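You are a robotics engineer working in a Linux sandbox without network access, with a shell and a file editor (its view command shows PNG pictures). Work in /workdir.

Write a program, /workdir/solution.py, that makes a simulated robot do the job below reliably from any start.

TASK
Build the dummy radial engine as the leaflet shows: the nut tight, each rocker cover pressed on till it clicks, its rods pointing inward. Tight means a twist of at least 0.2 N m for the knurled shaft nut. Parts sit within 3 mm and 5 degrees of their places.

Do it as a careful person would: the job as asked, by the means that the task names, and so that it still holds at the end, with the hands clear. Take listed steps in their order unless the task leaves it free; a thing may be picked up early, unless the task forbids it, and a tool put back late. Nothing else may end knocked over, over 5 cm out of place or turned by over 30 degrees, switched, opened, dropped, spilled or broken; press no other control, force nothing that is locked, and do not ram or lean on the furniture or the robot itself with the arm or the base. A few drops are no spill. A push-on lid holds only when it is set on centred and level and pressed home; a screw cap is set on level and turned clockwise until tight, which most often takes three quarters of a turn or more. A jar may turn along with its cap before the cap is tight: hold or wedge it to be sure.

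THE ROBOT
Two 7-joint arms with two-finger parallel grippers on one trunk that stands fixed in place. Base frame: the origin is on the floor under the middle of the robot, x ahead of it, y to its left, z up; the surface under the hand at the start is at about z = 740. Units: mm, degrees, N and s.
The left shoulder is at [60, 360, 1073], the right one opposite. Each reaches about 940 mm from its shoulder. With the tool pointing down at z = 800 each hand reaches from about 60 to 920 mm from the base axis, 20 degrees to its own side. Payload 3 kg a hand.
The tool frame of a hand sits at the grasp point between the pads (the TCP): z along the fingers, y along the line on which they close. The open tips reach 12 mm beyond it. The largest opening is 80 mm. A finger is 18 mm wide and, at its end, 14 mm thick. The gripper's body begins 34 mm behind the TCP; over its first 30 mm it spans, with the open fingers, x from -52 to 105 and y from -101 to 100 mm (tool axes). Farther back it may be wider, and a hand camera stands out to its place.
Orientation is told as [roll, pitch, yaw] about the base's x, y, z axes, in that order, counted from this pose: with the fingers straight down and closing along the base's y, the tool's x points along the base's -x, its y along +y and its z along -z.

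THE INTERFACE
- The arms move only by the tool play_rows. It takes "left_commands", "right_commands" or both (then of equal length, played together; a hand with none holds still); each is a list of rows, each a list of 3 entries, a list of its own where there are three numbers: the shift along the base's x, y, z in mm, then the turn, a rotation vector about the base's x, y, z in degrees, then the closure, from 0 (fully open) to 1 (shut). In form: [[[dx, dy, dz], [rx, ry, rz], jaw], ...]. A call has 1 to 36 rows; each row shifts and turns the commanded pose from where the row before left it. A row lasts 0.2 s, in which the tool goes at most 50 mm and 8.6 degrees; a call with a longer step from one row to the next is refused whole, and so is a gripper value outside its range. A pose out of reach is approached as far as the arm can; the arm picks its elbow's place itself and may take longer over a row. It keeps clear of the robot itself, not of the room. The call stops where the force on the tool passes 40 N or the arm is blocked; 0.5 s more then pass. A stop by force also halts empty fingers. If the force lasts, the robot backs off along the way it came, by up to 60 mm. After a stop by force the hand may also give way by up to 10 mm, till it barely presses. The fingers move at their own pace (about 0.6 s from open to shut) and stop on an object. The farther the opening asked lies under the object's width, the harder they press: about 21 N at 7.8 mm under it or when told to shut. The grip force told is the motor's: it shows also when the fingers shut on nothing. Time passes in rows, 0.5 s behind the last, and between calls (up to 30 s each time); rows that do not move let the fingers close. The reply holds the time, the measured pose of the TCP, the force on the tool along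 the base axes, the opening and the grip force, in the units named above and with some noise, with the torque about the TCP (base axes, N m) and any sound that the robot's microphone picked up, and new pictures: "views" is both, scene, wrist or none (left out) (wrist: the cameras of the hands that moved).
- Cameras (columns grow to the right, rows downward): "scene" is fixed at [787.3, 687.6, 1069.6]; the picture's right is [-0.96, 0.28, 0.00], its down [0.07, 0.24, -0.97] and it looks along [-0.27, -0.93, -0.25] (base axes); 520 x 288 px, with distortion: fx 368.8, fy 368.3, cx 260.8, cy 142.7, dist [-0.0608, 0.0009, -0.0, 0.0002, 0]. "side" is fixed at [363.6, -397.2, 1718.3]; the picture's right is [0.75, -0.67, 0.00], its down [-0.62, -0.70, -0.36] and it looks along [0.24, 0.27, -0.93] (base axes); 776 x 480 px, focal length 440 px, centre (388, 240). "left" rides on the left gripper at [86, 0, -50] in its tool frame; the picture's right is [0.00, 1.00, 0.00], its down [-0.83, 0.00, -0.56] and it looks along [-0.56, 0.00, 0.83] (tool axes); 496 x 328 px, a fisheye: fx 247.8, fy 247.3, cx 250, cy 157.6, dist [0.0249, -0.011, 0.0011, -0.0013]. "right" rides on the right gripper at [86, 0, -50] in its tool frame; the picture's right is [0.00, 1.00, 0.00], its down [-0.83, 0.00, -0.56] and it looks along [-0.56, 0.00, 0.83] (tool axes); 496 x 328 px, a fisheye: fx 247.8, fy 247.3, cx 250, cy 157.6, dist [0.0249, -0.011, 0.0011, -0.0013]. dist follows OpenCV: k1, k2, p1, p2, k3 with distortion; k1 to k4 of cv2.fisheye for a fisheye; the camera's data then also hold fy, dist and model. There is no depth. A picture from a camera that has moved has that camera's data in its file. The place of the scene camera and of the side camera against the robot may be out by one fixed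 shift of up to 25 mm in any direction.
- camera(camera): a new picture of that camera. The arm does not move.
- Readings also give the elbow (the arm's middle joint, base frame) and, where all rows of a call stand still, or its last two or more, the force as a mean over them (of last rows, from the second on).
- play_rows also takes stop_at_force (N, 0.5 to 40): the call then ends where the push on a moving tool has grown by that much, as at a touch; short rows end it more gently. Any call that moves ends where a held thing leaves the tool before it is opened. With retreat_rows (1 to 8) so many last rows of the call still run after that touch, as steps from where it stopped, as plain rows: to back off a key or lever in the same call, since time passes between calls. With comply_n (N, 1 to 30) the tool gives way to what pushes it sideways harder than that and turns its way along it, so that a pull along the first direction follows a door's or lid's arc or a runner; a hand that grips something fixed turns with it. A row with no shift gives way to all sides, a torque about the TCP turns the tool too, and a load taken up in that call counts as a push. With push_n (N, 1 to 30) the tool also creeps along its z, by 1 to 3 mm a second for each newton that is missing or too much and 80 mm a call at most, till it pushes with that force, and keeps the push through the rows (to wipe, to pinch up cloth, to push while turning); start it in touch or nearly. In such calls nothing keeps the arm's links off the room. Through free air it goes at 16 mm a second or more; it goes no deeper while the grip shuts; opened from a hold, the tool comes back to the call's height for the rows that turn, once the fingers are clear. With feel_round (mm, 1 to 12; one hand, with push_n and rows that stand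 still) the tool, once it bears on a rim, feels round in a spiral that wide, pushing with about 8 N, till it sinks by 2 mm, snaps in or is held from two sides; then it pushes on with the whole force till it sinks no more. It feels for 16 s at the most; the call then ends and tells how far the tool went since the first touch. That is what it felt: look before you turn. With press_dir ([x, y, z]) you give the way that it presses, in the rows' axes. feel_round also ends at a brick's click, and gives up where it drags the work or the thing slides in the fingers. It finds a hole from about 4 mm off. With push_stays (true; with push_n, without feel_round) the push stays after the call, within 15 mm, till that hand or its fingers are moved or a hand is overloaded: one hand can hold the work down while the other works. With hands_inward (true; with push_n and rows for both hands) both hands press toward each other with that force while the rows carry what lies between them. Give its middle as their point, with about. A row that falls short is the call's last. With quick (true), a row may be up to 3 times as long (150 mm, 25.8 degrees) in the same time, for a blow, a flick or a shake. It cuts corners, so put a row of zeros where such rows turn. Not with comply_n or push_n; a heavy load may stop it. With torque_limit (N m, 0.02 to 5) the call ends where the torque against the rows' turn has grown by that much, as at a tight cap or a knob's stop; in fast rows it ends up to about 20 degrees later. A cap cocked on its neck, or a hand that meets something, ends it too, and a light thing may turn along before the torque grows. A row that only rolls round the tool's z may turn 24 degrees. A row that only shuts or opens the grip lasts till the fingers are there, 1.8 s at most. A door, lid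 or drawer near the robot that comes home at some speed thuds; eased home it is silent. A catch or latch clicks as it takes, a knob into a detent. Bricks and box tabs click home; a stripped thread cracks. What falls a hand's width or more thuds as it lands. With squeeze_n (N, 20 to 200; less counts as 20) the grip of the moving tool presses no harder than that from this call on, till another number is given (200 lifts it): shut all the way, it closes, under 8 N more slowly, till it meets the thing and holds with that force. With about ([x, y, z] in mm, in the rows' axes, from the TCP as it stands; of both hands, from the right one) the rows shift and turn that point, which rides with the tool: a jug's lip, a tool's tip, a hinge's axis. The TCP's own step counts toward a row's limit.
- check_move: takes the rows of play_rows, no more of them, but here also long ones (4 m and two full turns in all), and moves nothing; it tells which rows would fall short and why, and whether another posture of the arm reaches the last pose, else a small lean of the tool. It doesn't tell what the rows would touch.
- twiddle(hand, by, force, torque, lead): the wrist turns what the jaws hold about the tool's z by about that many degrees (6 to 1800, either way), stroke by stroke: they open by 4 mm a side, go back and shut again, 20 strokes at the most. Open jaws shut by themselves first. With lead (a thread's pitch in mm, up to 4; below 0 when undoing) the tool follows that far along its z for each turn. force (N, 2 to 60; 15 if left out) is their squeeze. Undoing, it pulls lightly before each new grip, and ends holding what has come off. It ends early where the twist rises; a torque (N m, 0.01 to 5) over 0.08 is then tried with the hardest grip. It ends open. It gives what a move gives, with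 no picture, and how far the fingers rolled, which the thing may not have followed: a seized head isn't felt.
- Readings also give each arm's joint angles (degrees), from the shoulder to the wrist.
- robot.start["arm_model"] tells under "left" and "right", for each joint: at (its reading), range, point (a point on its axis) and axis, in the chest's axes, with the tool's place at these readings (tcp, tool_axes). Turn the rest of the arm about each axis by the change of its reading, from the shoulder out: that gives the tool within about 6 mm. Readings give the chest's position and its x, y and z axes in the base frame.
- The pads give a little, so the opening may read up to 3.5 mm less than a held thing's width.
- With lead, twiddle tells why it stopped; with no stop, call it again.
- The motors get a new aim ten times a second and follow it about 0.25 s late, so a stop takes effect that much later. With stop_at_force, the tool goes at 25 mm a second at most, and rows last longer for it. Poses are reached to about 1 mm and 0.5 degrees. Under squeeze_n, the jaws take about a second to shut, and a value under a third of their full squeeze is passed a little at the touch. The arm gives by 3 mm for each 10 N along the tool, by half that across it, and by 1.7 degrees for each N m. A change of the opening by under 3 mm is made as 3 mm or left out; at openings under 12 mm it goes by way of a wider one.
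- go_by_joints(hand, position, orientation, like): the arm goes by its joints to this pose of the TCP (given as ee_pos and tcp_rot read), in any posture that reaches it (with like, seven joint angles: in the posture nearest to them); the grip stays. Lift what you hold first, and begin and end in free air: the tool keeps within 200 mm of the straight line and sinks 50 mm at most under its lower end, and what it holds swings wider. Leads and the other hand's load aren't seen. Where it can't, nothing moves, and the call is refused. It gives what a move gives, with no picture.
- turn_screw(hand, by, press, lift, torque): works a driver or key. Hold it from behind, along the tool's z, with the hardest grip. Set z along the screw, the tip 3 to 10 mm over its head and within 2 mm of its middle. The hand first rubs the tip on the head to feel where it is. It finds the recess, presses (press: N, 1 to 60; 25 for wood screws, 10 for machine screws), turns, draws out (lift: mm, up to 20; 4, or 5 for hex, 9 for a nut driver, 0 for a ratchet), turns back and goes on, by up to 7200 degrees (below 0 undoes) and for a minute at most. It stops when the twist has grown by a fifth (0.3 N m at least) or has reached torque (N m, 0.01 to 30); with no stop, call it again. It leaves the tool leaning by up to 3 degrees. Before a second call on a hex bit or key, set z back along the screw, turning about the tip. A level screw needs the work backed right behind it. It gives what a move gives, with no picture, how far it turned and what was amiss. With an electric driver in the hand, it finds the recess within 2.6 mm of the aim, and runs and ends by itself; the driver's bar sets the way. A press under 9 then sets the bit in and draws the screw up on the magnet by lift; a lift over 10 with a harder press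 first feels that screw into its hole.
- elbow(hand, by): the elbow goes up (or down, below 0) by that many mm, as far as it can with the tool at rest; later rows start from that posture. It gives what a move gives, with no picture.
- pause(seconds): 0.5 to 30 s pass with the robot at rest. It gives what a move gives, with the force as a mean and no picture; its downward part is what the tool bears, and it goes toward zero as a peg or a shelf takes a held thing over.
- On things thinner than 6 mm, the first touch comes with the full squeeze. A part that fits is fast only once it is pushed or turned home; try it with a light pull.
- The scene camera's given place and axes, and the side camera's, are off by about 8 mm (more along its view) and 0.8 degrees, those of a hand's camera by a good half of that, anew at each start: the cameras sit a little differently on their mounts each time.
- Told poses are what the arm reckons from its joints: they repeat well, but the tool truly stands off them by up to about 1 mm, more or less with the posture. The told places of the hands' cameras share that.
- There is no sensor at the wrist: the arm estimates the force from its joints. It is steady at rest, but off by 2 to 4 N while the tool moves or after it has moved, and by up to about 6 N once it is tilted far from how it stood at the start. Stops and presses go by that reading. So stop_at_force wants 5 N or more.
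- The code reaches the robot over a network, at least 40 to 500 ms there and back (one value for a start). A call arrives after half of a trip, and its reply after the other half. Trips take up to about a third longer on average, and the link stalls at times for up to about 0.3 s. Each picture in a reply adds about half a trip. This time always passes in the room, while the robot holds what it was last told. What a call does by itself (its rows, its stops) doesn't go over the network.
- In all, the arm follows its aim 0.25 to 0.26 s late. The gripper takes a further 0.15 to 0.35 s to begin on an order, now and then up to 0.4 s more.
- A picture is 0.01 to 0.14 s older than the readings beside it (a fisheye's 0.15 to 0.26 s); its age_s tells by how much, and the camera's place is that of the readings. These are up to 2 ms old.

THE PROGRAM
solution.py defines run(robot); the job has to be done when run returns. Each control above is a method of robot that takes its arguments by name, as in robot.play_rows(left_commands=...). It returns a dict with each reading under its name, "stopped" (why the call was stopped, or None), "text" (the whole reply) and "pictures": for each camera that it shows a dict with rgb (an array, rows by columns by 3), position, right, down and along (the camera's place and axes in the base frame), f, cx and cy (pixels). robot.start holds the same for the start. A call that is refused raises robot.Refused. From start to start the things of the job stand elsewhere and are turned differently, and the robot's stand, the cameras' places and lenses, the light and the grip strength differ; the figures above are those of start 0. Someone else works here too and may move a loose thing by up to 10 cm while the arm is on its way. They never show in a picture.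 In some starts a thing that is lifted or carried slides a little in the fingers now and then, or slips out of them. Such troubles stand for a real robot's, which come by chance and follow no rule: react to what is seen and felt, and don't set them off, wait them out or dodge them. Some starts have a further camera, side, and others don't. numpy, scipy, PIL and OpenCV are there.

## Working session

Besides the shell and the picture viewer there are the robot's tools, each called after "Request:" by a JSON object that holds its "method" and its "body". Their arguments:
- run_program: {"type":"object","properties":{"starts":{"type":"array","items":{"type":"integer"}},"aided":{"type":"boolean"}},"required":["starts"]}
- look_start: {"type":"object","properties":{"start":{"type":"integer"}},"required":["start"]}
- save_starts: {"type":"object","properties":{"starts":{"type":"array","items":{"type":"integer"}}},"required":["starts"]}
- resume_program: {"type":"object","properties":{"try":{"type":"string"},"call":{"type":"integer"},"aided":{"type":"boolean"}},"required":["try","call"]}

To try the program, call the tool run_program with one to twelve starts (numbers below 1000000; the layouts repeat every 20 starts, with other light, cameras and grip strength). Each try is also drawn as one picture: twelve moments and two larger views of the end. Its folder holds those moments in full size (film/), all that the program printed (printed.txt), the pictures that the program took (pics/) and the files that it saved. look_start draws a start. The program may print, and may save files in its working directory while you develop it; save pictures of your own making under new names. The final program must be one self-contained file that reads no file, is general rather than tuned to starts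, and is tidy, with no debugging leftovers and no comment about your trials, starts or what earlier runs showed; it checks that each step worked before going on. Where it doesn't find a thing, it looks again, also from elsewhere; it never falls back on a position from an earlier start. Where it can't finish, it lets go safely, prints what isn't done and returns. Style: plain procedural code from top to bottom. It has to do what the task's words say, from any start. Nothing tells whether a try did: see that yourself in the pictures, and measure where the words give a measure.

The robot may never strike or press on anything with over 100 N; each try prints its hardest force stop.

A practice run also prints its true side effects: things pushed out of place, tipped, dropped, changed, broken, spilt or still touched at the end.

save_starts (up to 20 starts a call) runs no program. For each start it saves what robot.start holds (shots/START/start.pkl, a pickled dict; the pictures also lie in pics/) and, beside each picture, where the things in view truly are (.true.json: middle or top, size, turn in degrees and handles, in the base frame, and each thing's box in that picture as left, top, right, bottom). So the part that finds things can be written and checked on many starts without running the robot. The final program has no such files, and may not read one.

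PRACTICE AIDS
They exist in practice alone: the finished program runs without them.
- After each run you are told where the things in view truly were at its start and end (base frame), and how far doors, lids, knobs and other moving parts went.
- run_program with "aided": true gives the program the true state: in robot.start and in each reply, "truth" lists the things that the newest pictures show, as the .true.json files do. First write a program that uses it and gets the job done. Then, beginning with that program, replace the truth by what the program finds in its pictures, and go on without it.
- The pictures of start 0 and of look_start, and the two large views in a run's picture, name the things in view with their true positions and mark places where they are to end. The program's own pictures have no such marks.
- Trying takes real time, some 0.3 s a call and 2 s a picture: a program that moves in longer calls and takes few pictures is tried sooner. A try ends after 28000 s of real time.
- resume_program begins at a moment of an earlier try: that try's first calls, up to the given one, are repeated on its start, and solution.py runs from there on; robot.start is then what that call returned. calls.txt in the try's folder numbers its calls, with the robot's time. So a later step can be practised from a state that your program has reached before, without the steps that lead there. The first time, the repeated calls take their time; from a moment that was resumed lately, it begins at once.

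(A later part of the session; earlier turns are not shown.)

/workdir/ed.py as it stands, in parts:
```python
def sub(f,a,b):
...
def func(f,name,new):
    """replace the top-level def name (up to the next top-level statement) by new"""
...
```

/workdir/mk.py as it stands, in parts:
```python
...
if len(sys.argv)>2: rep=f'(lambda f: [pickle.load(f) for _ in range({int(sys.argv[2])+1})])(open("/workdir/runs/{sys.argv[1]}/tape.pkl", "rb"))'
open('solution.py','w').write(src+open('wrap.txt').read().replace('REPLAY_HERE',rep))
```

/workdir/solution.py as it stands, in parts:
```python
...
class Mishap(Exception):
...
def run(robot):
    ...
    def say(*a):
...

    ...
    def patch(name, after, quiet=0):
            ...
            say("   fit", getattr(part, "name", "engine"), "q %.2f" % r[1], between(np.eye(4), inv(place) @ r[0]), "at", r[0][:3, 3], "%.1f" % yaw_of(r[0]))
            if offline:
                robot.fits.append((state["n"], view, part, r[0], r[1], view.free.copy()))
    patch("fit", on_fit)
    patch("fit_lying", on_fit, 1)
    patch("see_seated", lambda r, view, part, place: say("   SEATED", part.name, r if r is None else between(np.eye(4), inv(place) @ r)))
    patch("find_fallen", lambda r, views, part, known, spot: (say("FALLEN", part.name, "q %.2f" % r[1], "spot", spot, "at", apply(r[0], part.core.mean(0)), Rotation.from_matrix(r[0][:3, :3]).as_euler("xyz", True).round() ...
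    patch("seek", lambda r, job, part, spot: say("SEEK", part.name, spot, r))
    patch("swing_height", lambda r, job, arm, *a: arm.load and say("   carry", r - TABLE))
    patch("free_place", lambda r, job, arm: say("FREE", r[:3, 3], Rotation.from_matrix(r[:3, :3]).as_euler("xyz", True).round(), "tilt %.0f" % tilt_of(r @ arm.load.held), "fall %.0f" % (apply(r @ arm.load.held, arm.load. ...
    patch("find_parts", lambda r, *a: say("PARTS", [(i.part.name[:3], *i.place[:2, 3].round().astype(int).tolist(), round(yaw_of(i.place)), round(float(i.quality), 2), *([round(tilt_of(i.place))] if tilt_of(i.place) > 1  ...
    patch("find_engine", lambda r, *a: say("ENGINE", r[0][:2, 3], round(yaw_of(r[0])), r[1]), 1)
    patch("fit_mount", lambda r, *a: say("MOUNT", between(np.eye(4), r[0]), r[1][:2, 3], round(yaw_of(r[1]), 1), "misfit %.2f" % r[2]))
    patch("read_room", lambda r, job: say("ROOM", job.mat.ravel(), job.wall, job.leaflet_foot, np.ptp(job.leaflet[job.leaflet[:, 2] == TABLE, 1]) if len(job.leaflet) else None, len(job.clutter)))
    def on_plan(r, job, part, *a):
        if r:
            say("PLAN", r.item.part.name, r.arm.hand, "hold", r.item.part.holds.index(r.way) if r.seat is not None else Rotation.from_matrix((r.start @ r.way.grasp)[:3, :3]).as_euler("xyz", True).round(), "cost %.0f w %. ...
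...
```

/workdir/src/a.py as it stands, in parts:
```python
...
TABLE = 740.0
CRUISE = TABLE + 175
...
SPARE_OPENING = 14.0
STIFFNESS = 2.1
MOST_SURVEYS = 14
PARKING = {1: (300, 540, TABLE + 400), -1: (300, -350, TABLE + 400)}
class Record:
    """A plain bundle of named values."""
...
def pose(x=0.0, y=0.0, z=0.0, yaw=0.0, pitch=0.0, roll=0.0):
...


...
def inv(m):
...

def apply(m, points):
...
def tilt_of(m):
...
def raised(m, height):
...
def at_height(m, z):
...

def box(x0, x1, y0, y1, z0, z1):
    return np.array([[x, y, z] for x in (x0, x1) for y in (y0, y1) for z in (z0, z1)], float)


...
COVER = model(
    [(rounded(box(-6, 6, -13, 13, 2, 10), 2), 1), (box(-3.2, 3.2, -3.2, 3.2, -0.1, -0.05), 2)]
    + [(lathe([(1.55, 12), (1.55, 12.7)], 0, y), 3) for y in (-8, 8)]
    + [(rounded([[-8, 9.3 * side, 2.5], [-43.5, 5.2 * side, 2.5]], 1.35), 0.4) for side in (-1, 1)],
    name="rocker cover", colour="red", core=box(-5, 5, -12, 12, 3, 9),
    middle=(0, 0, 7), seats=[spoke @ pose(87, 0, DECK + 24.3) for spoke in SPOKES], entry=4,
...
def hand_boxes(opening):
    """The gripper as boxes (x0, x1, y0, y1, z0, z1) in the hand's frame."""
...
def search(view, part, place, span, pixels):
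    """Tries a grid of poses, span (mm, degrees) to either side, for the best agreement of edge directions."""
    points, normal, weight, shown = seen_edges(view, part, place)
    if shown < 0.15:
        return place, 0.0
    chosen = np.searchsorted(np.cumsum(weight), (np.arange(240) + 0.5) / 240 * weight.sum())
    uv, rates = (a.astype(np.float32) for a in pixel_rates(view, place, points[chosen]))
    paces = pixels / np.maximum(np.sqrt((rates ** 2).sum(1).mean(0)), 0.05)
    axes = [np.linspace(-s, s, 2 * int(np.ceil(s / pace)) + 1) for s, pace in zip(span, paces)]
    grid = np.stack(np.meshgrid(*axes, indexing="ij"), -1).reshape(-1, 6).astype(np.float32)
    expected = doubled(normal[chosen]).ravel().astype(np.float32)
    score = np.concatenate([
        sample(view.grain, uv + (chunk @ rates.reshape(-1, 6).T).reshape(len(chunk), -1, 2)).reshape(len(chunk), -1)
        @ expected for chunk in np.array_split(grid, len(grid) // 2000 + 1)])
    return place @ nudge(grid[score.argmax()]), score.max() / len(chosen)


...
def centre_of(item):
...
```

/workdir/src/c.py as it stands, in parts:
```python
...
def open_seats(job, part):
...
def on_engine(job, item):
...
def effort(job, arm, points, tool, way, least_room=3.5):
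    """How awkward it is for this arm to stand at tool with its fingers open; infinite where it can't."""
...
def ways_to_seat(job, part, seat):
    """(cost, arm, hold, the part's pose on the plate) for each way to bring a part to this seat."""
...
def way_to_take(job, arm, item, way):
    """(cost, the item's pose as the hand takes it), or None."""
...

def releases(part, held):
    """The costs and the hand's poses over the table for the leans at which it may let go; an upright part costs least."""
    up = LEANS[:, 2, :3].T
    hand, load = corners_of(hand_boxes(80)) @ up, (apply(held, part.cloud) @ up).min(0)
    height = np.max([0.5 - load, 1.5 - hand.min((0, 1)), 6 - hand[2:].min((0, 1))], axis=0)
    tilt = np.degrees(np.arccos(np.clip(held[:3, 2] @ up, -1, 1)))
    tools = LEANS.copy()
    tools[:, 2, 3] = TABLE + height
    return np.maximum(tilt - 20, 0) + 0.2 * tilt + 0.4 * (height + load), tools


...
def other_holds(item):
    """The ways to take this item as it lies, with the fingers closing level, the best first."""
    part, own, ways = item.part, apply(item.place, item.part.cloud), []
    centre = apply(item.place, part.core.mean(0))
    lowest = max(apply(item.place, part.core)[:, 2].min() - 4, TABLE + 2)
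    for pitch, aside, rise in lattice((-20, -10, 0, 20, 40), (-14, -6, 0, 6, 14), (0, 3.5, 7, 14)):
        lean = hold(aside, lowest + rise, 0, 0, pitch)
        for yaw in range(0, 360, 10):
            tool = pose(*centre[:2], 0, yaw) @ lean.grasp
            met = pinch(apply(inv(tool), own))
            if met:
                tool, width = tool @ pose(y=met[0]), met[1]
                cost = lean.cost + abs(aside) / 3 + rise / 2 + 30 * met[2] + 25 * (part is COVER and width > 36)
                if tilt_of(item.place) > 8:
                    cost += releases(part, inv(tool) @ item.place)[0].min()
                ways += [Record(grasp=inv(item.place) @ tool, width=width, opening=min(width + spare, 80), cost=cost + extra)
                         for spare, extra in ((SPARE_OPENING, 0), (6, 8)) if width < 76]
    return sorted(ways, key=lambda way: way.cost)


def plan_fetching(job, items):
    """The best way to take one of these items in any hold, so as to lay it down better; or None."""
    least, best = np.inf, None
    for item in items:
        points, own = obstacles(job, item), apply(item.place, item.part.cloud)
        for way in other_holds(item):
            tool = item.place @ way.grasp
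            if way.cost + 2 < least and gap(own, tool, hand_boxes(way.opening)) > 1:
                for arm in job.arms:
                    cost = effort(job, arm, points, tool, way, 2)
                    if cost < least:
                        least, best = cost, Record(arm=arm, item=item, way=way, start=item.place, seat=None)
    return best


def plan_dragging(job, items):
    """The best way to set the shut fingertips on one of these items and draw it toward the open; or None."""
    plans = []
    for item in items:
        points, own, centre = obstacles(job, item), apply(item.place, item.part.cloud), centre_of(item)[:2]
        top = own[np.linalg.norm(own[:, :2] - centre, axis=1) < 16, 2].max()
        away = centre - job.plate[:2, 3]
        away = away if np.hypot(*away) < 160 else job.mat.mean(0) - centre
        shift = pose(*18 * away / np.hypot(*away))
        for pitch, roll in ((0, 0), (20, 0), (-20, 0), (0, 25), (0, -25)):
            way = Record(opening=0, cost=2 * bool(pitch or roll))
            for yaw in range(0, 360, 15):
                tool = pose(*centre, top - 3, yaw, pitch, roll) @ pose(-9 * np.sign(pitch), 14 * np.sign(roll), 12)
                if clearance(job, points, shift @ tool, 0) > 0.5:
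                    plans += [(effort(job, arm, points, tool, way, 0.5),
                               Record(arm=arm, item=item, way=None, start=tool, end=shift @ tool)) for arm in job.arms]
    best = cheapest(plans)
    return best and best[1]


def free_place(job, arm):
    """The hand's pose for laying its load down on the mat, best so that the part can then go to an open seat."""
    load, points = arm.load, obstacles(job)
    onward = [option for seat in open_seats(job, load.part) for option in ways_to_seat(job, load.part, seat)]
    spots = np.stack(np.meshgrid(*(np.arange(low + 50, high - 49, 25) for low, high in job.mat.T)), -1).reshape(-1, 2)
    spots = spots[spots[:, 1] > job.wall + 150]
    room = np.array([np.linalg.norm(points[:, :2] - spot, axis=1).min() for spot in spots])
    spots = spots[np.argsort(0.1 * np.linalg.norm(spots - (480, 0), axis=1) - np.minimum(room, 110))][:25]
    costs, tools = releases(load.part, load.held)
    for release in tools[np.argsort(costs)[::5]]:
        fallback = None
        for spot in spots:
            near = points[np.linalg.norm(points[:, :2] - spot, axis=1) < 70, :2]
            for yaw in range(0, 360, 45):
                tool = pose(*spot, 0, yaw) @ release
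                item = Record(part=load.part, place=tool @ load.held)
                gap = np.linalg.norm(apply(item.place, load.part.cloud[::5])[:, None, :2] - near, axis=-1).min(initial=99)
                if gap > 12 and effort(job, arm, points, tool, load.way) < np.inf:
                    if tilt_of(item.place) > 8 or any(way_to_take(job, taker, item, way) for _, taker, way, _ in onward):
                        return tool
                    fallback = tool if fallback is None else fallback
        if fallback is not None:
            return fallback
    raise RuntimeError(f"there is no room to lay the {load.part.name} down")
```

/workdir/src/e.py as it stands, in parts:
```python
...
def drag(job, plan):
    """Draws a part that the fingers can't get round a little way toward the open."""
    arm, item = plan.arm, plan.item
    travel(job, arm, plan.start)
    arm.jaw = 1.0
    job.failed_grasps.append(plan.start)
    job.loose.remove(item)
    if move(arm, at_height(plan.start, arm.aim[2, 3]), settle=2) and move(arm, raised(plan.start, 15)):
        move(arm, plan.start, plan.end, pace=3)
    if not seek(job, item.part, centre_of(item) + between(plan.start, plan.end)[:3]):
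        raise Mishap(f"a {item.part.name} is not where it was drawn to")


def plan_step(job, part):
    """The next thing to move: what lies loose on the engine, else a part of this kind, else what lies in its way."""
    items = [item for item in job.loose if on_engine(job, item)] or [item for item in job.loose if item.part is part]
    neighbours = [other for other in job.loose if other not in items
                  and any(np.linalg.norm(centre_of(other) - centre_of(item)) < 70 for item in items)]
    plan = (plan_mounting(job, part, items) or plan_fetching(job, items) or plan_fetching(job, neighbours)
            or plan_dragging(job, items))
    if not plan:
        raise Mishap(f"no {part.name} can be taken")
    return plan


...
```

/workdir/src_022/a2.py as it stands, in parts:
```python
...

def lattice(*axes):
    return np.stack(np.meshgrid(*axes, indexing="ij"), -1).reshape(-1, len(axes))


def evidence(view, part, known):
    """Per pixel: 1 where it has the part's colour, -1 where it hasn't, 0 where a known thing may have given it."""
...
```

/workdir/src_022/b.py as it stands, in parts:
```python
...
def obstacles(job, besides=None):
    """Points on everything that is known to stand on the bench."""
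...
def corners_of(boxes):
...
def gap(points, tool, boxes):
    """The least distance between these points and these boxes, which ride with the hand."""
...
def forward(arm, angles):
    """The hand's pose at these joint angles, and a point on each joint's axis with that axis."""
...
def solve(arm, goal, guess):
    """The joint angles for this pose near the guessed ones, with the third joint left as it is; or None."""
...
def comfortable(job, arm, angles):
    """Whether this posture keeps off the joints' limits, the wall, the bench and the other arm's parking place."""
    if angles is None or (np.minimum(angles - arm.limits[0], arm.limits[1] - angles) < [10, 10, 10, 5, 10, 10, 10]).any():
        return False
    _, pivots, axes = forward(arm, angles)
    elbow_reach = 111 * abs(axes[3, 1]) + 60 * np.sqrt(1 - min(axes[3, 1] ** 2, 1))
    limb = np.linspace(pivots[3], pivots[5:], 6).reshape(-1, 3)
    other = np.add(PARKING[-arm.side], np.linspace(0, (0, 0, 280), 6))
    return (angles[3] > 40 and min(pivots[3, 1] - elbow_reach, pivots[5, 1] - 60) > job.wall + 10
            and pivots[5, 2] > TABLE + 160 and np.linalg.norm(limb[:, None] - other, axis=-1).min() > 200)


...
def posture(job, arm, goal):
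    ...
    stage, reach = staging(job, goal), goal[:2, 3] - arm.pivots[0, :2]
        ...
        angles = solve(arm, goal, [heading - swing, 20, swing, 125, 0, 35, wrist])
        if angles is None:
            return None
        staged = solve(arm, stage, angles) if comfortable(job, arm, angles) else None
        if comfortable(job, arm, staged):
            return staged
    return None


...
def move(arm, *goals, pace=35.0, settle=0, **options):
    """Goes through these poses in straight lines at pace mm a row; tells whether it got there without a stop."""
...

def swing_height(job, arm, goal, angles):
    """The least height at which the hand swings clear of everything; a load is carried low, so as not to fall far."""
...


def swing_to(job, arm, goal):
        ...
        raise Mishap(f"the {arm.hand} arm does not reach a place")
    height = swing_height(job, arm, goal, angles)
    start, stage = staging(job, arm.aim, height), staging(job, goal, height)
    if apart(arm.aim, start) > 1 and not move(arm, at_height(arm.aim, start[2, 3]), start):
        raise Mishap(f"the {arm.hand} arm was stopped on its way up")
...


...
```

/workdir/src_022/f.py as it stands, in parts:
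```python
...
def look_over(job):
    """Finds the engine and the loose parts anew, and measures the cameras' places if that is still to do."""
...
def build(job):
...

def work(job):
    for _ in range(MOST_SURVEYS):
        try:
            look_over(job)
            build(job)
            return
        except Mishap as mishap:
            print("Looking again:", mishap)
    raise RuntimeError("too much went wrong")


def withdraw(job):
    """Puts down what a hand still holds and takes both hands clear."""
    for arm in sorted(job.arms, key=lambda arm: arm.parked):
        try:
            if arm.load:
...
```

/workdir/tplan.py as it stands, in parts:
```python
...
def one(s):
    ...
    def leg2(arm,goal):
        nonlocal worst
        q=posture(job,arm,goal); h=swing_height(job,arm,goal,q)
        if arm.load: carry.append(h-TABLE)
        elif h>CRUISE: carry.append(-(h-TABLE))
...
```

```bash
cd /workdir; export OMP_NUM_THREADS=1 OPENBLAS_NUM_THREADS=1
python3 - <<'EOF'
from ed import *
sub('src/b.py','''    return (angles[3] > 40 and min(''','''    return (angles[3] > 40 and angles[5] > 8 and min(''')
sub('src/b.py','''"""Whether this posture keeps off the joints' limits, the wall, the bench and the other arm's parking place."""''','''"""Whether this posture keeps off the joints' limits, a straight wrist, the wall, the bench and the parked arm."""''')
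sub('src/b.py','''        if angles is None:
            return None
        staged = solve(arm, stage, angles) if comfortable(job, arm, angles) else None
        if comfortable(job, arm, staged):
            return staged
''','''        if angles is None and np.hypot(*reach) > 600:
            return None
        staged = solve(arm, stage, angles) if comfortable(job, arm, angles) else None
        if comfortable(job, arm, staged) and abs(staged[4] - angles[4]) < 50:
            return staged
''')
func('src/b.py','staging','''
def staging(job, goal, height=CRUISE, off_wall=140):
    """The pose above goal, at least this high and this far from the wall, at which a swing begins or ends."""
    x, y, z = goal[:3, 3]
    if z < CRUISE:
        x = min(max(x, 420), job.leaflet_foot - 25)
    return pose(x, max(y, job.wall + off_wall), max(z, height)) @ pose(*-goal[:3, 3]) @ goal
''')
func('src/b.py','swing_height','''
def swing_ends(job, arm, goal, angles):
    """The lowest staging poses between which the hand swings clear; a load is carried low, so as not to fall far."""
    points, boxes = obstacles(job), hand_boxes(80)
    if arm.load:
        load = apply(arm.load.held, arm.load.part.cloud)
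        boxes = np.vstack([hand_boxes(arm.opening), np.c_[load.min(0), load.max(0)].ravel()])
    for off_wall, height in lattice((140, 200, 260), np.arange(TABLE + 65 if arm.load else CRUISE, CRUISE + 61, 10)):
        start, stage = staging(job, arm.aim, height, off_wall), staging(job, goal, height, off_wall)
        first, last = solve(arm, start, arm.angles), solve(arm, stage, angles)
        if first is None or not comfortable(job, arm, last):
            continue
        swing = np.array([forward(arm, posed)[0] for posed in np.linspace(first, last, 40)])
        _, side, low = np.min([apply(tool, corners_of(boxes)).min((0, 1)) for tool in swing], axis=0)
        level = [np.linspace(above, at_height(end, above[2, 3]), 5) for end, above in ((arm.aim, start), (goal, stage))]
        if (side > job.wall + 12 and low > TABLE + 42
                and all(gap(points, tool, boxes) > 12 for tool in np.vstack([swing] + level))):
            return start, stage
    return staging(job, arm.aim, CRUISE + 60, 200), staging(job, goal, CRUISE + 60, 200)
''')
sub('src/b.py','''    height = swing_height(job, arm, goal, angles)
    start, stage = staging(job, arm.aim, height), staging(job, goal, height)
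''','''    start, stage = swing_ends(job, arm, goal, angles)
''')
sub('wrap.txt','''    patch("swing_height", lambda r, job, arm, *a: arm.load and say("   carry", r - TABLE))''','''    patch("swing_ends", lambda r, job, arm, *a: arm.load and say("   carry", r[1][2, 3] - TABLE))''')
sub('src/c.py','''                cost = lean.cost + abs(aside) / 3 + rise / 2 + 30 * met[2] + 25 * (part is COVER and width > 36)
''','''                cost = lean.cost + abs(aside) / 3 + rise / 2 + 30 * met[2] + width / (5 if part is COVER else 12)
''')
sub('src/c.py','''for spare, extra in ((SPARE_OPENING, 0), (6, 8)) if width < 76]''','''for spare, extra in ((SPARE_OPENING, 0), (7, 3)) if width < 76]''')
func('src/c.py','plan_fetching','''
def plan_fetching(job, items):
    """The best way to take one of these items in any hold, so as to lay it down better; or None."""
    least, best = np.inf, None
    for item in items:
        points, own = obstacles(job, item), apply(item.place, item.part.cloud)
        for way in other_holds(item):
            tool = item.place @ way.grasp
            room = gap(own, tool, hand_boxes(way.opening)) if way.cost + 2 < least else 0
            for arm in job.arms if room > 1.8 else ():
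                cost = effort(job, arm, points, tool, way, 2) + 6 * max(4.5 - room, 0)
                if cost < least:
                    least, best = cost, Record(arm=arm, item=item, way=way, start=item.place, seat=None)
    return best
''')
sub('src/c.py','''        points, own, centre = obstacles(job, item), apply(item.place, item.part.cloud), centre_of(item)[:2]
        top = own[np.linalg.norm(own[:, :2] - centre, axis=1) < 16, 2].max()
''','''        points, centre = obstacles(job, item), apply(item.place, item.part.core.mean(0))
        plumb = centre + np.outer(np.arange(0, 60, 0.5), (0, 0, 1))
        depths = [(apply(inv(item.place), plumb) @ faces[:, :3].T + faces[:, 3]).max(1) for faces in item.part.solids]
        top, centre = plumb[np.min(depths, axis=0) < 0.5, 2].max(), centre[:2]
''')
sub('src/c.py','''tool = pose(*centre, top - 3, yaw, pitch, roll)''','''tool = pose(*centre, top - 5, yaw, pitch, roll)''')
sub('src/e.py','''    if move(arm, at_height(plan.start, arm.aim[2, 3]), settle=2) and move(arm, raised(plan.start, 15)):
        move(arm, plan.start, plan.end, pace=3)
''','''    if move(arm, at_height(plan.start, arm.aim[2, 3]), settle=2) and move(arm, raised(plan.start, 25)):
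        move(arm, plan.start, pace=3, stop_at_force=6)
        level = max(arm.tool[2, 3] - 3.5, plan.start[2, 3] - 1)
        move(arm, at_height(plan.start, level), at_height(plan.end, level), pace=3)
''')
sub('src/e.py','''    """The next thing to move: what lies loose on the engine, else a part of this kind, else what lies in its way."""
    items = [item for item in job.loose if on_engine(job, item)] or [item for item in job.loose if item.part is part]
''','''    """The next thing to move: what has fallen over or on the engine, else a part of this kind, else what is in its way."""
    items = ([item for item in job.loose if on_engine(job, item) or tilt_of(item.place) > 8]
             or [item for item in job.loose if item.part is part])
''')
func('src/c.py','free_place','''
def free_place(job, arm):
    """The hand's pose for laying its load down on the mat, best so that the part can then go to an open seat.

    A part that will topple is let go far from the table's edge, with the fingers pointing away from that.
    """
    load, points = arm.load, obstacles(job)
    onward = [option for seat in open_seats(job, load.part) for option in ways_to_seat(job, load.part, seat)]
    costs, releases = ways_to_release(load.part, load.held)
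    topples = tilt_of(releases[costs.argmin()] @ load.held) > 25
    spots = lattice(np.arange(job.mat[0, 0] + 50 + 100 * topples, job.mat[1, 0] - 49, 25),
                    np.arange(job.wall + 150 + 80 * topples, job.mat[1, 1] - 49, 25))
    room = np.array([np.linalg.norm(points[:, :2] - spot, axis=1).min() for spot in spots])
    spots = spots[np.argsort(0.1 * np.linalg.norm(spots - (480, 0), axis=1) - np.minimum(room, 110))][:25]
    for release in releases[np.argsort(costs)[::5]]:
        fallback = None
        for spot in spots:
            near = points[np.linalg.norm(points[:, :2] - spot, axis=1) < 70, :2]
            for yaw in (0, 45, -45, 90, -90, 135, -135, 180)[::-1 if topples else 1]:
                tool = pose(*spot, 0, yaw) @ release
                item = Record(part=load.part, place=tool @ load.held)
                shadow = apply(item.place, load.part.cloud[::5])[:, None, :2]
                if (np.linalg.norm(shadow - near, axis=-1).min(initial=99) > 12
                        and effort(job, arm, points, tool, load.way) < np.inf):
                    if tilt_of(item.place) > 8 or any(way_to_take(job, taker, item, way) for _, taker, way, _ in onward):
                        return tool
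                    fallback = tool if fallback is None else fallback
        if fallback is not None:
            return fallback
    raise RuntimeError(f"there is no room to lay the {load.part.name} down")
''')
sub('src/c.py','def releases(part, held):','def ways_to_release(part, held):')
sub('src/c.py','cost += releases(part,','cost += ways_to_release(part,')
func('src/f.py','work','''
def work(job):
    """Builds on, with a fresh look after each mishap, till the job is done or several in a row bring no progress."""
    farthest = setbacks = 0
    while setbacks < MOST_SETBACKS:
        try:
            look_over(job)
            build(job)
            return
        except Mishap as mishap:
            print("Looking again:", mishap)
            setbacks = 1 if len(job.mounted) > farthest else setbacks + 1
            farthest = max(farthest, len(job.mounted))
    raise RuntimeError("too much went wrong")
''')
sub('src/a.py','MOST_SURVEYS = 14','MOST_SETBACKS = 7')
sub('src/a2.py','''def lattice(*axes):
    return np.stack(np.meshgrid(*axes, indexing="ij"), -1).reshape(-1, len(axes))


''','')
sub('src/a.py','''def box(x0, x1''','''def lattice(*axes):
    return np.stack(np.meshgrid(*axes, indexing="ij"), -1).reshape(-1, len(axes))


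def box(x0, x1''')
sub('src/a.py','''np.stack(np.meshgrid(*axes, indexing="ij"), -1).reshape(-1, 6).astype''','''lattice(*axes).astype''')
sub('tplan.py','''h=swing_height(job,arm,goal,q)
''','''st=swing_ends(job,arm,goal,q)[1]; h=st[2,3] if st[2,3]>goal[2,3]+1 else 0
        if abs(st[1,3]-staging(job,goal)[1,3])>1: carry.append(9000+st[1,3]-job.wall)
''')
EOF
timeout 575 python3 tplan.py 2>&1 | sed 's/carry\[\(.*\)\]/\1/; s/, / /g'
```

```text
0 n18 [6 6]8 cyl:r0r0r0r0r0r0r0 cra:[l c8 t10 702]l0 ign:r0 gea:l0 sha:r0 roc:r0l0r3r3r0r5[r c13 t20 87]r0 t37 85 125 125 75 125 85 95 75 135 125 125 125 115 125 95 135 85 145 75 85
1 n18 [6 6]8 cyl:l0l0l1l0l0l1l1 cra:l0 ign:r0 gea:[r c11 t20 926]r0 sha:l0 roc:r0l0r3r3r3l2[r c12 t20 328]r0 t43 75 75 75 125 85 145 135 135 125 75 125 125 85 125 135 95 135 95 145 85
2 n18 [6 6]8 cyl:r0r0r0r0r0r0r1 cra:l0 ign:r0 gea:l0 sha:r0 roc:r0r0r0r0r0r7[r c13 t10 309]r0 t39 95 125 85 125 85 125 85 135 125 125 125 125 125 135 85 125 85 125 85
3 n18 [6 6]8 cyl:r0r0r0r0r0r0r1 cra:r0 ign:r0 gea:l0 sha:r0 roc:r0r0l0r3r3r6[r c18 t10 50]r0 t36 115 125 75 125 85 125 95 135 125 125 125 95 85 125 95 105 85 105 85
4 n18 [6 6]8 cyl:l0l0l0r0r0r1r1 cra:l0 ign:r0 gea:l0 sha:r0 roc:r0r3r0r3r3l4[r c11 t20 308]r0 t48 75 85 85 75 125 125 125 135 125 125 125 85 135 85 135 95 135 145 125
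5 n18 [6 6]8 cyl:r0r0r0r0r0r0r1 cra:l0 ign:l0 gea:l0 sha:[r c10 t40 64]r0 roc:r0r0l0r3r3r3[r c13 t20 99]r0 t61 105 125 75 125 75 125 125 135 125 125 115 125 125 85 125 95 105 95 105 85
6 n18 [6 6]8 cyl:l0r0r0r0r0r0r1 cra:r0 ign:r0 gea:l0 sha:r0 roc:r0r0l0r3r3r5r7 t31 75 85 105 125 85 125 125 135 125 125 125 95 85 125 95 125 115 95
7 n18 [6 6]8 cyl:r0r0r0r0r0r1[l c10 t10 592]l0 cra:l0 ign:l0 gea:l0 sha:[r c4 t10 202]r0 roc:r0r3r3r3r3r3[r c9 t10 307]r0 t50 75 85 85 125 85 125 75 115 135 125 125 125 125 125 95 135 95 135 95 135 115
8 n18 [6 6]8 cyl:r0l0r0r0r0r0r1 cra:l0 ign:l0 gea:l0 sha:[r c6 t20 45]r0 roc:r0r0r0r0r2r6r6 t46 125 75 125 75 125 85 105 135 125 -205 205 95 125 115 125 85 125 95 125 125
9 n18 [6 6]8 cyl:r0r0r0r0r0r0[l c9 t10 601]l0 cra:l0 ign:r0 gea:r0 sha:r0 roc:r0r0r3l2r5l6[r c18 t40 49]r0 t42 125 75 75 125 85 125 75 85 135 125 125 125 125 85 135 105 145 95 145 95
10 n18 [6 6]8 cyl:r0r0r0r0r1r1l1 cra:l0 ign:r0 gea:l0 sha:l0 roc:r0r0r2r2r6r0[r c9 t10 316]r0 t41 75 85 125 75 125 85 125 135 125 125 125 85 125 95 135 85 85 85 85
11 n18 [6 6]8 cyl:l0l0r0r0r0l0r1 cra:r0 ign:r0 gea:r0 sha:r0 roc:r3r3r3r3r3[r c10 t10 310]r0[r c15 t20 89]r0 t47 125 155 125 75 75 75 125 135 125 125 125 135 95 95 95 135 95 125 95 125
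12 n18 [6 6]8 cyl:r0r0r0r0r0[l c6 t0 676]l0l1 cra:l0 ign:r0 gea:r0 sha:r0 roc:r0r3r3l2r3r3[r c13 t10 328]r0 t46 95 85 75 125 85 85 155 85 175 125 125 125 125 95 135 95 95 95 135 115
13 n18 [6 6]8 cyl:r0r0r0r0r0r0r1 cra:l0 ign:r0 gea:r0 sha:r0 roc:r3r3l2l2r5r6[r c13 t20 308]r0 t25 115 115 85 115 85 125 125 135 135 125 125 125 95 135 85 135 85 135 115
14 n18 [6 6]8 cyl:l0l0r0r0r0l0r1 cra:r0 ign:[r c9 t0 101]r0 gea:r0 sha:r0 roc:r3r0r3r3l6[r c11 t20 311]r0[r c13 t20 80]r0 t36 155 125 125 75 75 75 135 135 75 125 125 125 135 95 95 95 145 125 125 95 125
15 n18 [6 6]8 cyl:l0l0l1r0r0[r c6 t0 677]r0r0 cra:r0 ign:r0 gea:r0 sha:[r c10 t40 63]r0 roc:r0r3r3r3r3l2[r c12 t10 318]r0 t50 75 85 75 85 125 65 125 125 135 125 125 95 125 85 95 135 95 135 125 95 125
16 n18 [6 6]8 cyl:l0r0r0r5r0l0[l c6 t0 612][l c5 t0 723][l c5 t0 700][l c5 t0 700][l c5 t0 700][l c5 t0 700][l c5 t0 700][l c5 t0 700][l c5 t0 700][l c5 t0 700][l c5 t0 700][l c5 t0 700][l c5 t0 700][l c5 t0 700] cra:l0 ign:r0 gea:r0 sha:r0 roc:r5r3r3r3r3[r c10 t10 313]r2[r c14 t20 100]r0 t64 135 75 75 105 115 125 65 65 65 65 65 65 65 65 65 65 65 65 65 65 165 125 125 125 145 125 95 95 135 85 125 75 95
17 n18 [6 6]8 cyl:l0l0l0l0r0r0r1 cra:r0 ign:r0 gea:l0 sha:r0 roc:r0r3r3l2r6[l c9 t10 307]l0[r c15 t40 74]r0 t23 75 85 125 65 125 85 125 145 135 125 125 85 125 95 115 85 105 85 145 105
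18 n18 [6 6]8 cyl:r0r0l1l0r0[l c6 t0 652]r0r1 cra:r0 ign:r0 gea:l0 sha:r0 roc:r0r0r3r3r5r6[r c12 t20 102]r0 t31 75 85 75 85 125 65 125 135 135 125 125 125 95 85 135 95 155 85 75 125
19 n18 [6 6]8 cyl:r0r0r0r0r0r0r1 cra:r0 ign:l0 gea:l0 sha:r0 roc:r0l0r3r3r3l6[r c13 t10 303]r0 t39 85 85 125 75 125 85 125 145 125 135 125 85 135 95 135 95 95 135 85
```

```bash
cd /workdir; wc -l src/*.py; cat src/b.py
```

```text
  553 src/a.py
   76 src/a2.py
  221 src/b.py
  193 src/c.py
  224 src/d.py
  217 src/e.py
   74 src/f.py
 1558 total
# Keeping clear

def obstacles(job, besides=None):
    """Points on everything that is known to stand on the bench."""
    things = [(item.part, item.place) for item in job.loose if item is not besides]
    things += [] if job.plate is None else [(job.engine, job.plate)]
    return np.vstack([job.leaflet, job.clutter] + [apply(place, thing.cloud) for thing, place in things])


def corners_of(boxes):
    return np.array([box(*bounds) for bounds in boxes])


def gap(points, tool, boxes):
    """The least distance between these points and these boxes, which ride with the hand."""
    near = apply(inv(tool), points[np.abs(points - apply(tool, (0, 0, 100)))[:, :2].max(1) < 180])[:, None]
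    return np.linalg.norm(np.maximum(np.maximum(boxes[:, ::2] - near, near - boxes[:, 1::2]), 0), axis=-1).min(initial=50)


def clearance(job, points, tool, opening):
    """The least gap between the hand and these points, the wall and the table."""
    boxes = hand_boxes(opening)
    corners = apply(tool, corners_of(boxes))
    return min(gap(points, tool, boxes), corners[..., 1].min() - job.wall, corners[2:, :, 2].min() - TABLE)


# Moving an arm

def make_arm(robot, hand):
    joints = robot.start["arm_model"][hand]
    chest = pose(*robot.start["chest position"])
    tool = pose(*joints["tcp"])
    tool[:3, :3] = np.transpose(joints["tool_axes"]) * [-1, 1, -1]
    arm = Record(robot=robot, hand=hand, side=1 if hand == "left" else -1, rest=np.array(joints["at"]),
                 pivots=apply(chest, joints["point"]), axes=np.array(joints["axis"]), rest_tool=chest @ tool,
                 limits=np.transpose(joints["range"]), mount=np.eye(4), jaw=0.0, clicks=0, load=None, parked=False,
                 calibrated=False, strength=0.0, barred=[])
    take_readings(arm, robot.start)
    arm.aim = arm.tool
    return arm


def take_readings(arm, reply):
    roll, pitch, yaw = reply[arm.hand + "_tcp_rot"]
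    arm.tool = pose(*reply[arm.hand + "_ee_pos"], yaw, pitch, roll)
    arm.angles = np.array(reply[arm.hand + "_joint angles"])
    arm.opening, arm.strength = reply[arm.hand + "_opening"], max(arm.strength, reply[arm.hand + "_grasp_force"])
    arm.clicks += "snap" in reply["text"]
    arm.stopped, arm.picture = reply["stopped"], (reply.get("pictures") or {}).get(arm.hand)
    if arm.stopped:
        arm.aim = arm.tool


def forward(arm, angles):
    """The hand's pose at these joint angles, and a point on each joint's axis with that axis."""
    link, pivots, axes = np.eye(4), [], []
    for pivot, axis, turn in zip(arm.pivots, arm.axes, angles - arm.rest):
        pivots.append(apply(link, pivot))
        axes.append(link[:3, :3] @ axis)
        joint = nudge([0, 0, 0, *axis * turn])
        joint[:3, 3] = pivot - joint[:3, :3] @ pivot
        link = link @ joint
    return link @ arm.rest_tool, np.array(pivots), np.array(axes)


def solve(arm, goal, guess):
    """The joint angles for this pose near the guessed ones, with the third joint left as it is; or None."""
    angles, free = np.array(guess, float), [0, 1, 3, 4, 5, 6]
    for _ in range(14):
        tool, pivots, axes = forward(arm, angles)
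        error = between(tool, goal)
        if np.abs(error).max() < 0.5:
            return angles
        rates = np.hstack([np.radians(np.cross(axes, tool[:3, 3] - pivots)), axes])[free].T
        step = np.linalg.lstsq(rates, error, rcond=None)[0]
        angles[free] += step * min(1, 35 / np.abs(step).max())
    return None


def comfortable(job, arm, angles):
    """Whether this posture keeps off the joints' limits, a straight wrist, the wall, the bench and the parked arm."""
    if angles is None or (np.minimum(angles - arm.limits[0], arm.limits[1] - angles) < [10, 10, 10, 5, 10, 10, 10]).any():
        return False
    _, pivots, axes = forward(arm, angles)
    elbow_reach = 111 * abs(axes[3, 1]) + 60 * np.sqrt(1 - min(axes[3, 1] ** 2, 1))
    limb = np.linspace(pivots[3], pivots[5:], 6).reshape(-1, 3)
    other = np.add(PARKING[-arm.side], np.linspace(0, (0, 0, 280), 6))
    return (angles[3] > 40 and angles[5] > 8 and min(pivots[3, 1] - elbow_reach, pivots[5, 1] - 60) > job.wall + 10
            and pivots[5, 2] > TABLE + 160 and np.linalg.norm(limb[:, None] - other, axis=-1).min() > 200)


def staging(job, goal, height=CRUISE, off_wall=140):
    """The pose above goal, at least this high and this far from the wall, at which a swing begins or ends."""
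    x, y, z = goal[:3, 3]
    if z < CRUISE:
        x = min(max(x, 420), job.leaflet_foot - 25)
    return pose(x, max(y, job.wall + off_wall), max(z, height)) @ pose(*-goal[:3, 3]) @ goal


def posture(job, arm, goal):
    """Joint angles at the staging pose from which the arm gets to goal, or None."""
    stage, reach = staging(job, goal), goal[:2, 3] - arm.pivots[0, :2]
    if np.hypot(*reach) > 850 or any(alike(stage, barred, 15) for barred in arm.barred):
        return None
    heading = -arm.side * np.degrees(np.arctan2(reach[1], reach[0]))
    wrist = (heading + arm.side * np.degrees(np.arctan2(-goal[0, 1], goal[1, 1])) + 225) % 360 - 225
    for swing in (0, 25, -25, 50, -50):
        angles = solve(arm, goal, [heading - swing, 20, swing, 125, 0, 35, wrist])
        if angles is None and np.hypot(*reach) > 600:
            return None
        staged = solve(arm, stage, angles) if comfortable(job, arm, angles) else None
        if comfortable(job, arm, staged) and abs(staged[4] - angles[4]) < 50:
            return staged
    return None


def rows_through(arm, goals, pace, turn_pace=8.0):
    rows = []
    for goal in goals:
        step = between(arm.aim, goal)
        count = int(max(np.linalg.norm(step[:3]) / pace, np.linalg.norm(step[3:]) / turn_pace)) + 1
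        rows += [[(step[:3] / count).tolist(), (step[3:] / count).tolist(), arm.jaw]] * count
        arm.aim = goal
    return rows


def play(arm, rows, views="none", **options):
    take_readings(arm, arm.robot.play_rows(**{arm.hand + "_commands": rows}, views=views, **options))
    if arm.load and arm.opening < arm.load.opening - 8:
        part, arm.load = arm.load.part, None
        raise Mishap(f"the {part.name} slipped out of the fingers")


def still(arm, count):
    return [[[0, 0, 0], [0, 0, 0], arm.jaw]] * count


def move(arm, *goals, pace=35.0, settle=0, **options):
    """Goes through these poses in straight lines at pace mm a row; tells whether it got there without a stop."""
    arm.parked = False
    play(arm, rows_through(arm, goals, pace) + still(arm, settle), **options)
    return not arm.stopped


def set_opening(arm, opening, **options):
    arm.jaw = 1 - opening / 80
    play(arm, still(arm, 2), **options)


def look(arm, goal):
    """Goes to goal and takes a picture at rest."""
    if not move(arm, goal, settle=3, views="wrist"):
        raise Mishap(f"the {arm.hand} arm was stopped on its way")
    if apart(arm.tool, goal) > 2:
        arm.aim = arm.tool
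    return make_view(arm.picture, arm.hand, arm.tool, arm.opening, arm.mount)


def go_by_joints(arm, goal, angles):
    """Tells whether the arm found a way to this pose and posture."""
    try:
        reply = arm.robot.go_by_joints(hand=arm.hand, position=goal[:3, 3].tolist(), like=angles.tolist(),
                                       orientation=Rotation.from_matrix(goal[:3, :3]).as_euler("xyz", True).tolist())
    except arm.robot.Refused:
        return False
    arm.aim, arm.parked = goal, False
    take_readings(arm, reply)
    if arm.stopped:
        play(arm, still(arm, 1))
        raise Mishap(f"the {arm.hand} arm was stopped on its way")
    return True


def swing_ends(job, arm, goal, angles):
    """The lowest staging poses between which the hand swings clear; a load is carried low, so as not to fall far."""
    points, boxes = obstacles(job), hand_boxes(80)
    if arm.load:
        load = apply(arm.load.held, arm.load.part.cloud)
        boxes = np.vstack([hand_boxes(arm.opening), np.c_[load.min(0), load.max(0)].ravel()])
    for off_wall, height in lattice((140, 200, 260), np.arange(TABLE + 65 if arm.load else CRUISE, CRUISE + 61, 10)):
        start, stage = staging(job, arm.aim, height, off_wall), staging(job, goal, height, off_wall)
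        first, last = solve(arm, start, arm.angles), solve(arm, stage, angles)
        if first is None or not comfortable(job, arm, last):
            continue
        swing = np.array([forward(arm, posed)[0] for posed in np.linspace(first, last, 40)])
        _, side, low = np.min([apply(tool, corners_of(boxes)).min((0, 1)) for tool in swing], axis=0)
        level = [np.linspace(above, at_height(end, above[2, 3]), 5) for end, above in ((arm.aim, start), (goal, stage))]
        if (side > job.wall + 12 and low > TABLE + 42
                and all(gap(points, tool, boxes) > 12 for tool in np.vstack([swing] + level))):
            return start, stage
    return staging(job, arm.aim, CRUISE + 60, 200), staging(job, goal, CRUISE + 60, 200)


def swing_to(job, arm, goal):
    """Takes the hand up and by its joints to a staging pose of goal, if need be by way of higher, upright poses."""
    angles = posture(job, arm, goal)
    if angles is None:
        raise Mishap(f"the {arm.hand} arm does not reach a place")
    start, stage = swing_ends(job, arm, goal, angles)
    if apart(arm.aim, start) > 1 and not move(arm, at_height(arm.aim, start[2, 3]), start):
        raise Mishap(f"the {arm.hand} arm was stopped on its way up")
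    if not go_by_joints(arm, stage, angles):
        for end, like in ((start, arm.angles), (stage, angles)):
            go_by_joints(arm, pose(*end[:2, 3], max(end[2, 3], CRUISE) + 50, yaw_of(end)), like)
        if not go_by_joints(arm, stage, angles):
            arm.barred.append(staging(job, goal))
            raise Mishap(f"the {arm.hand} arm found no way")


def park(job, arm):
    if not arm.parked:
        swing_to(job, arm, pose(*PARKING[arm.side]))
        arm.parked = True


def travel(job, arm, goal):
    """Clears the other arm out of the way and brings this one above goal."""
    for other in job.arms:
        if other is not arm:
            park(job, other)
    swing_to(job, arm, goal)
```

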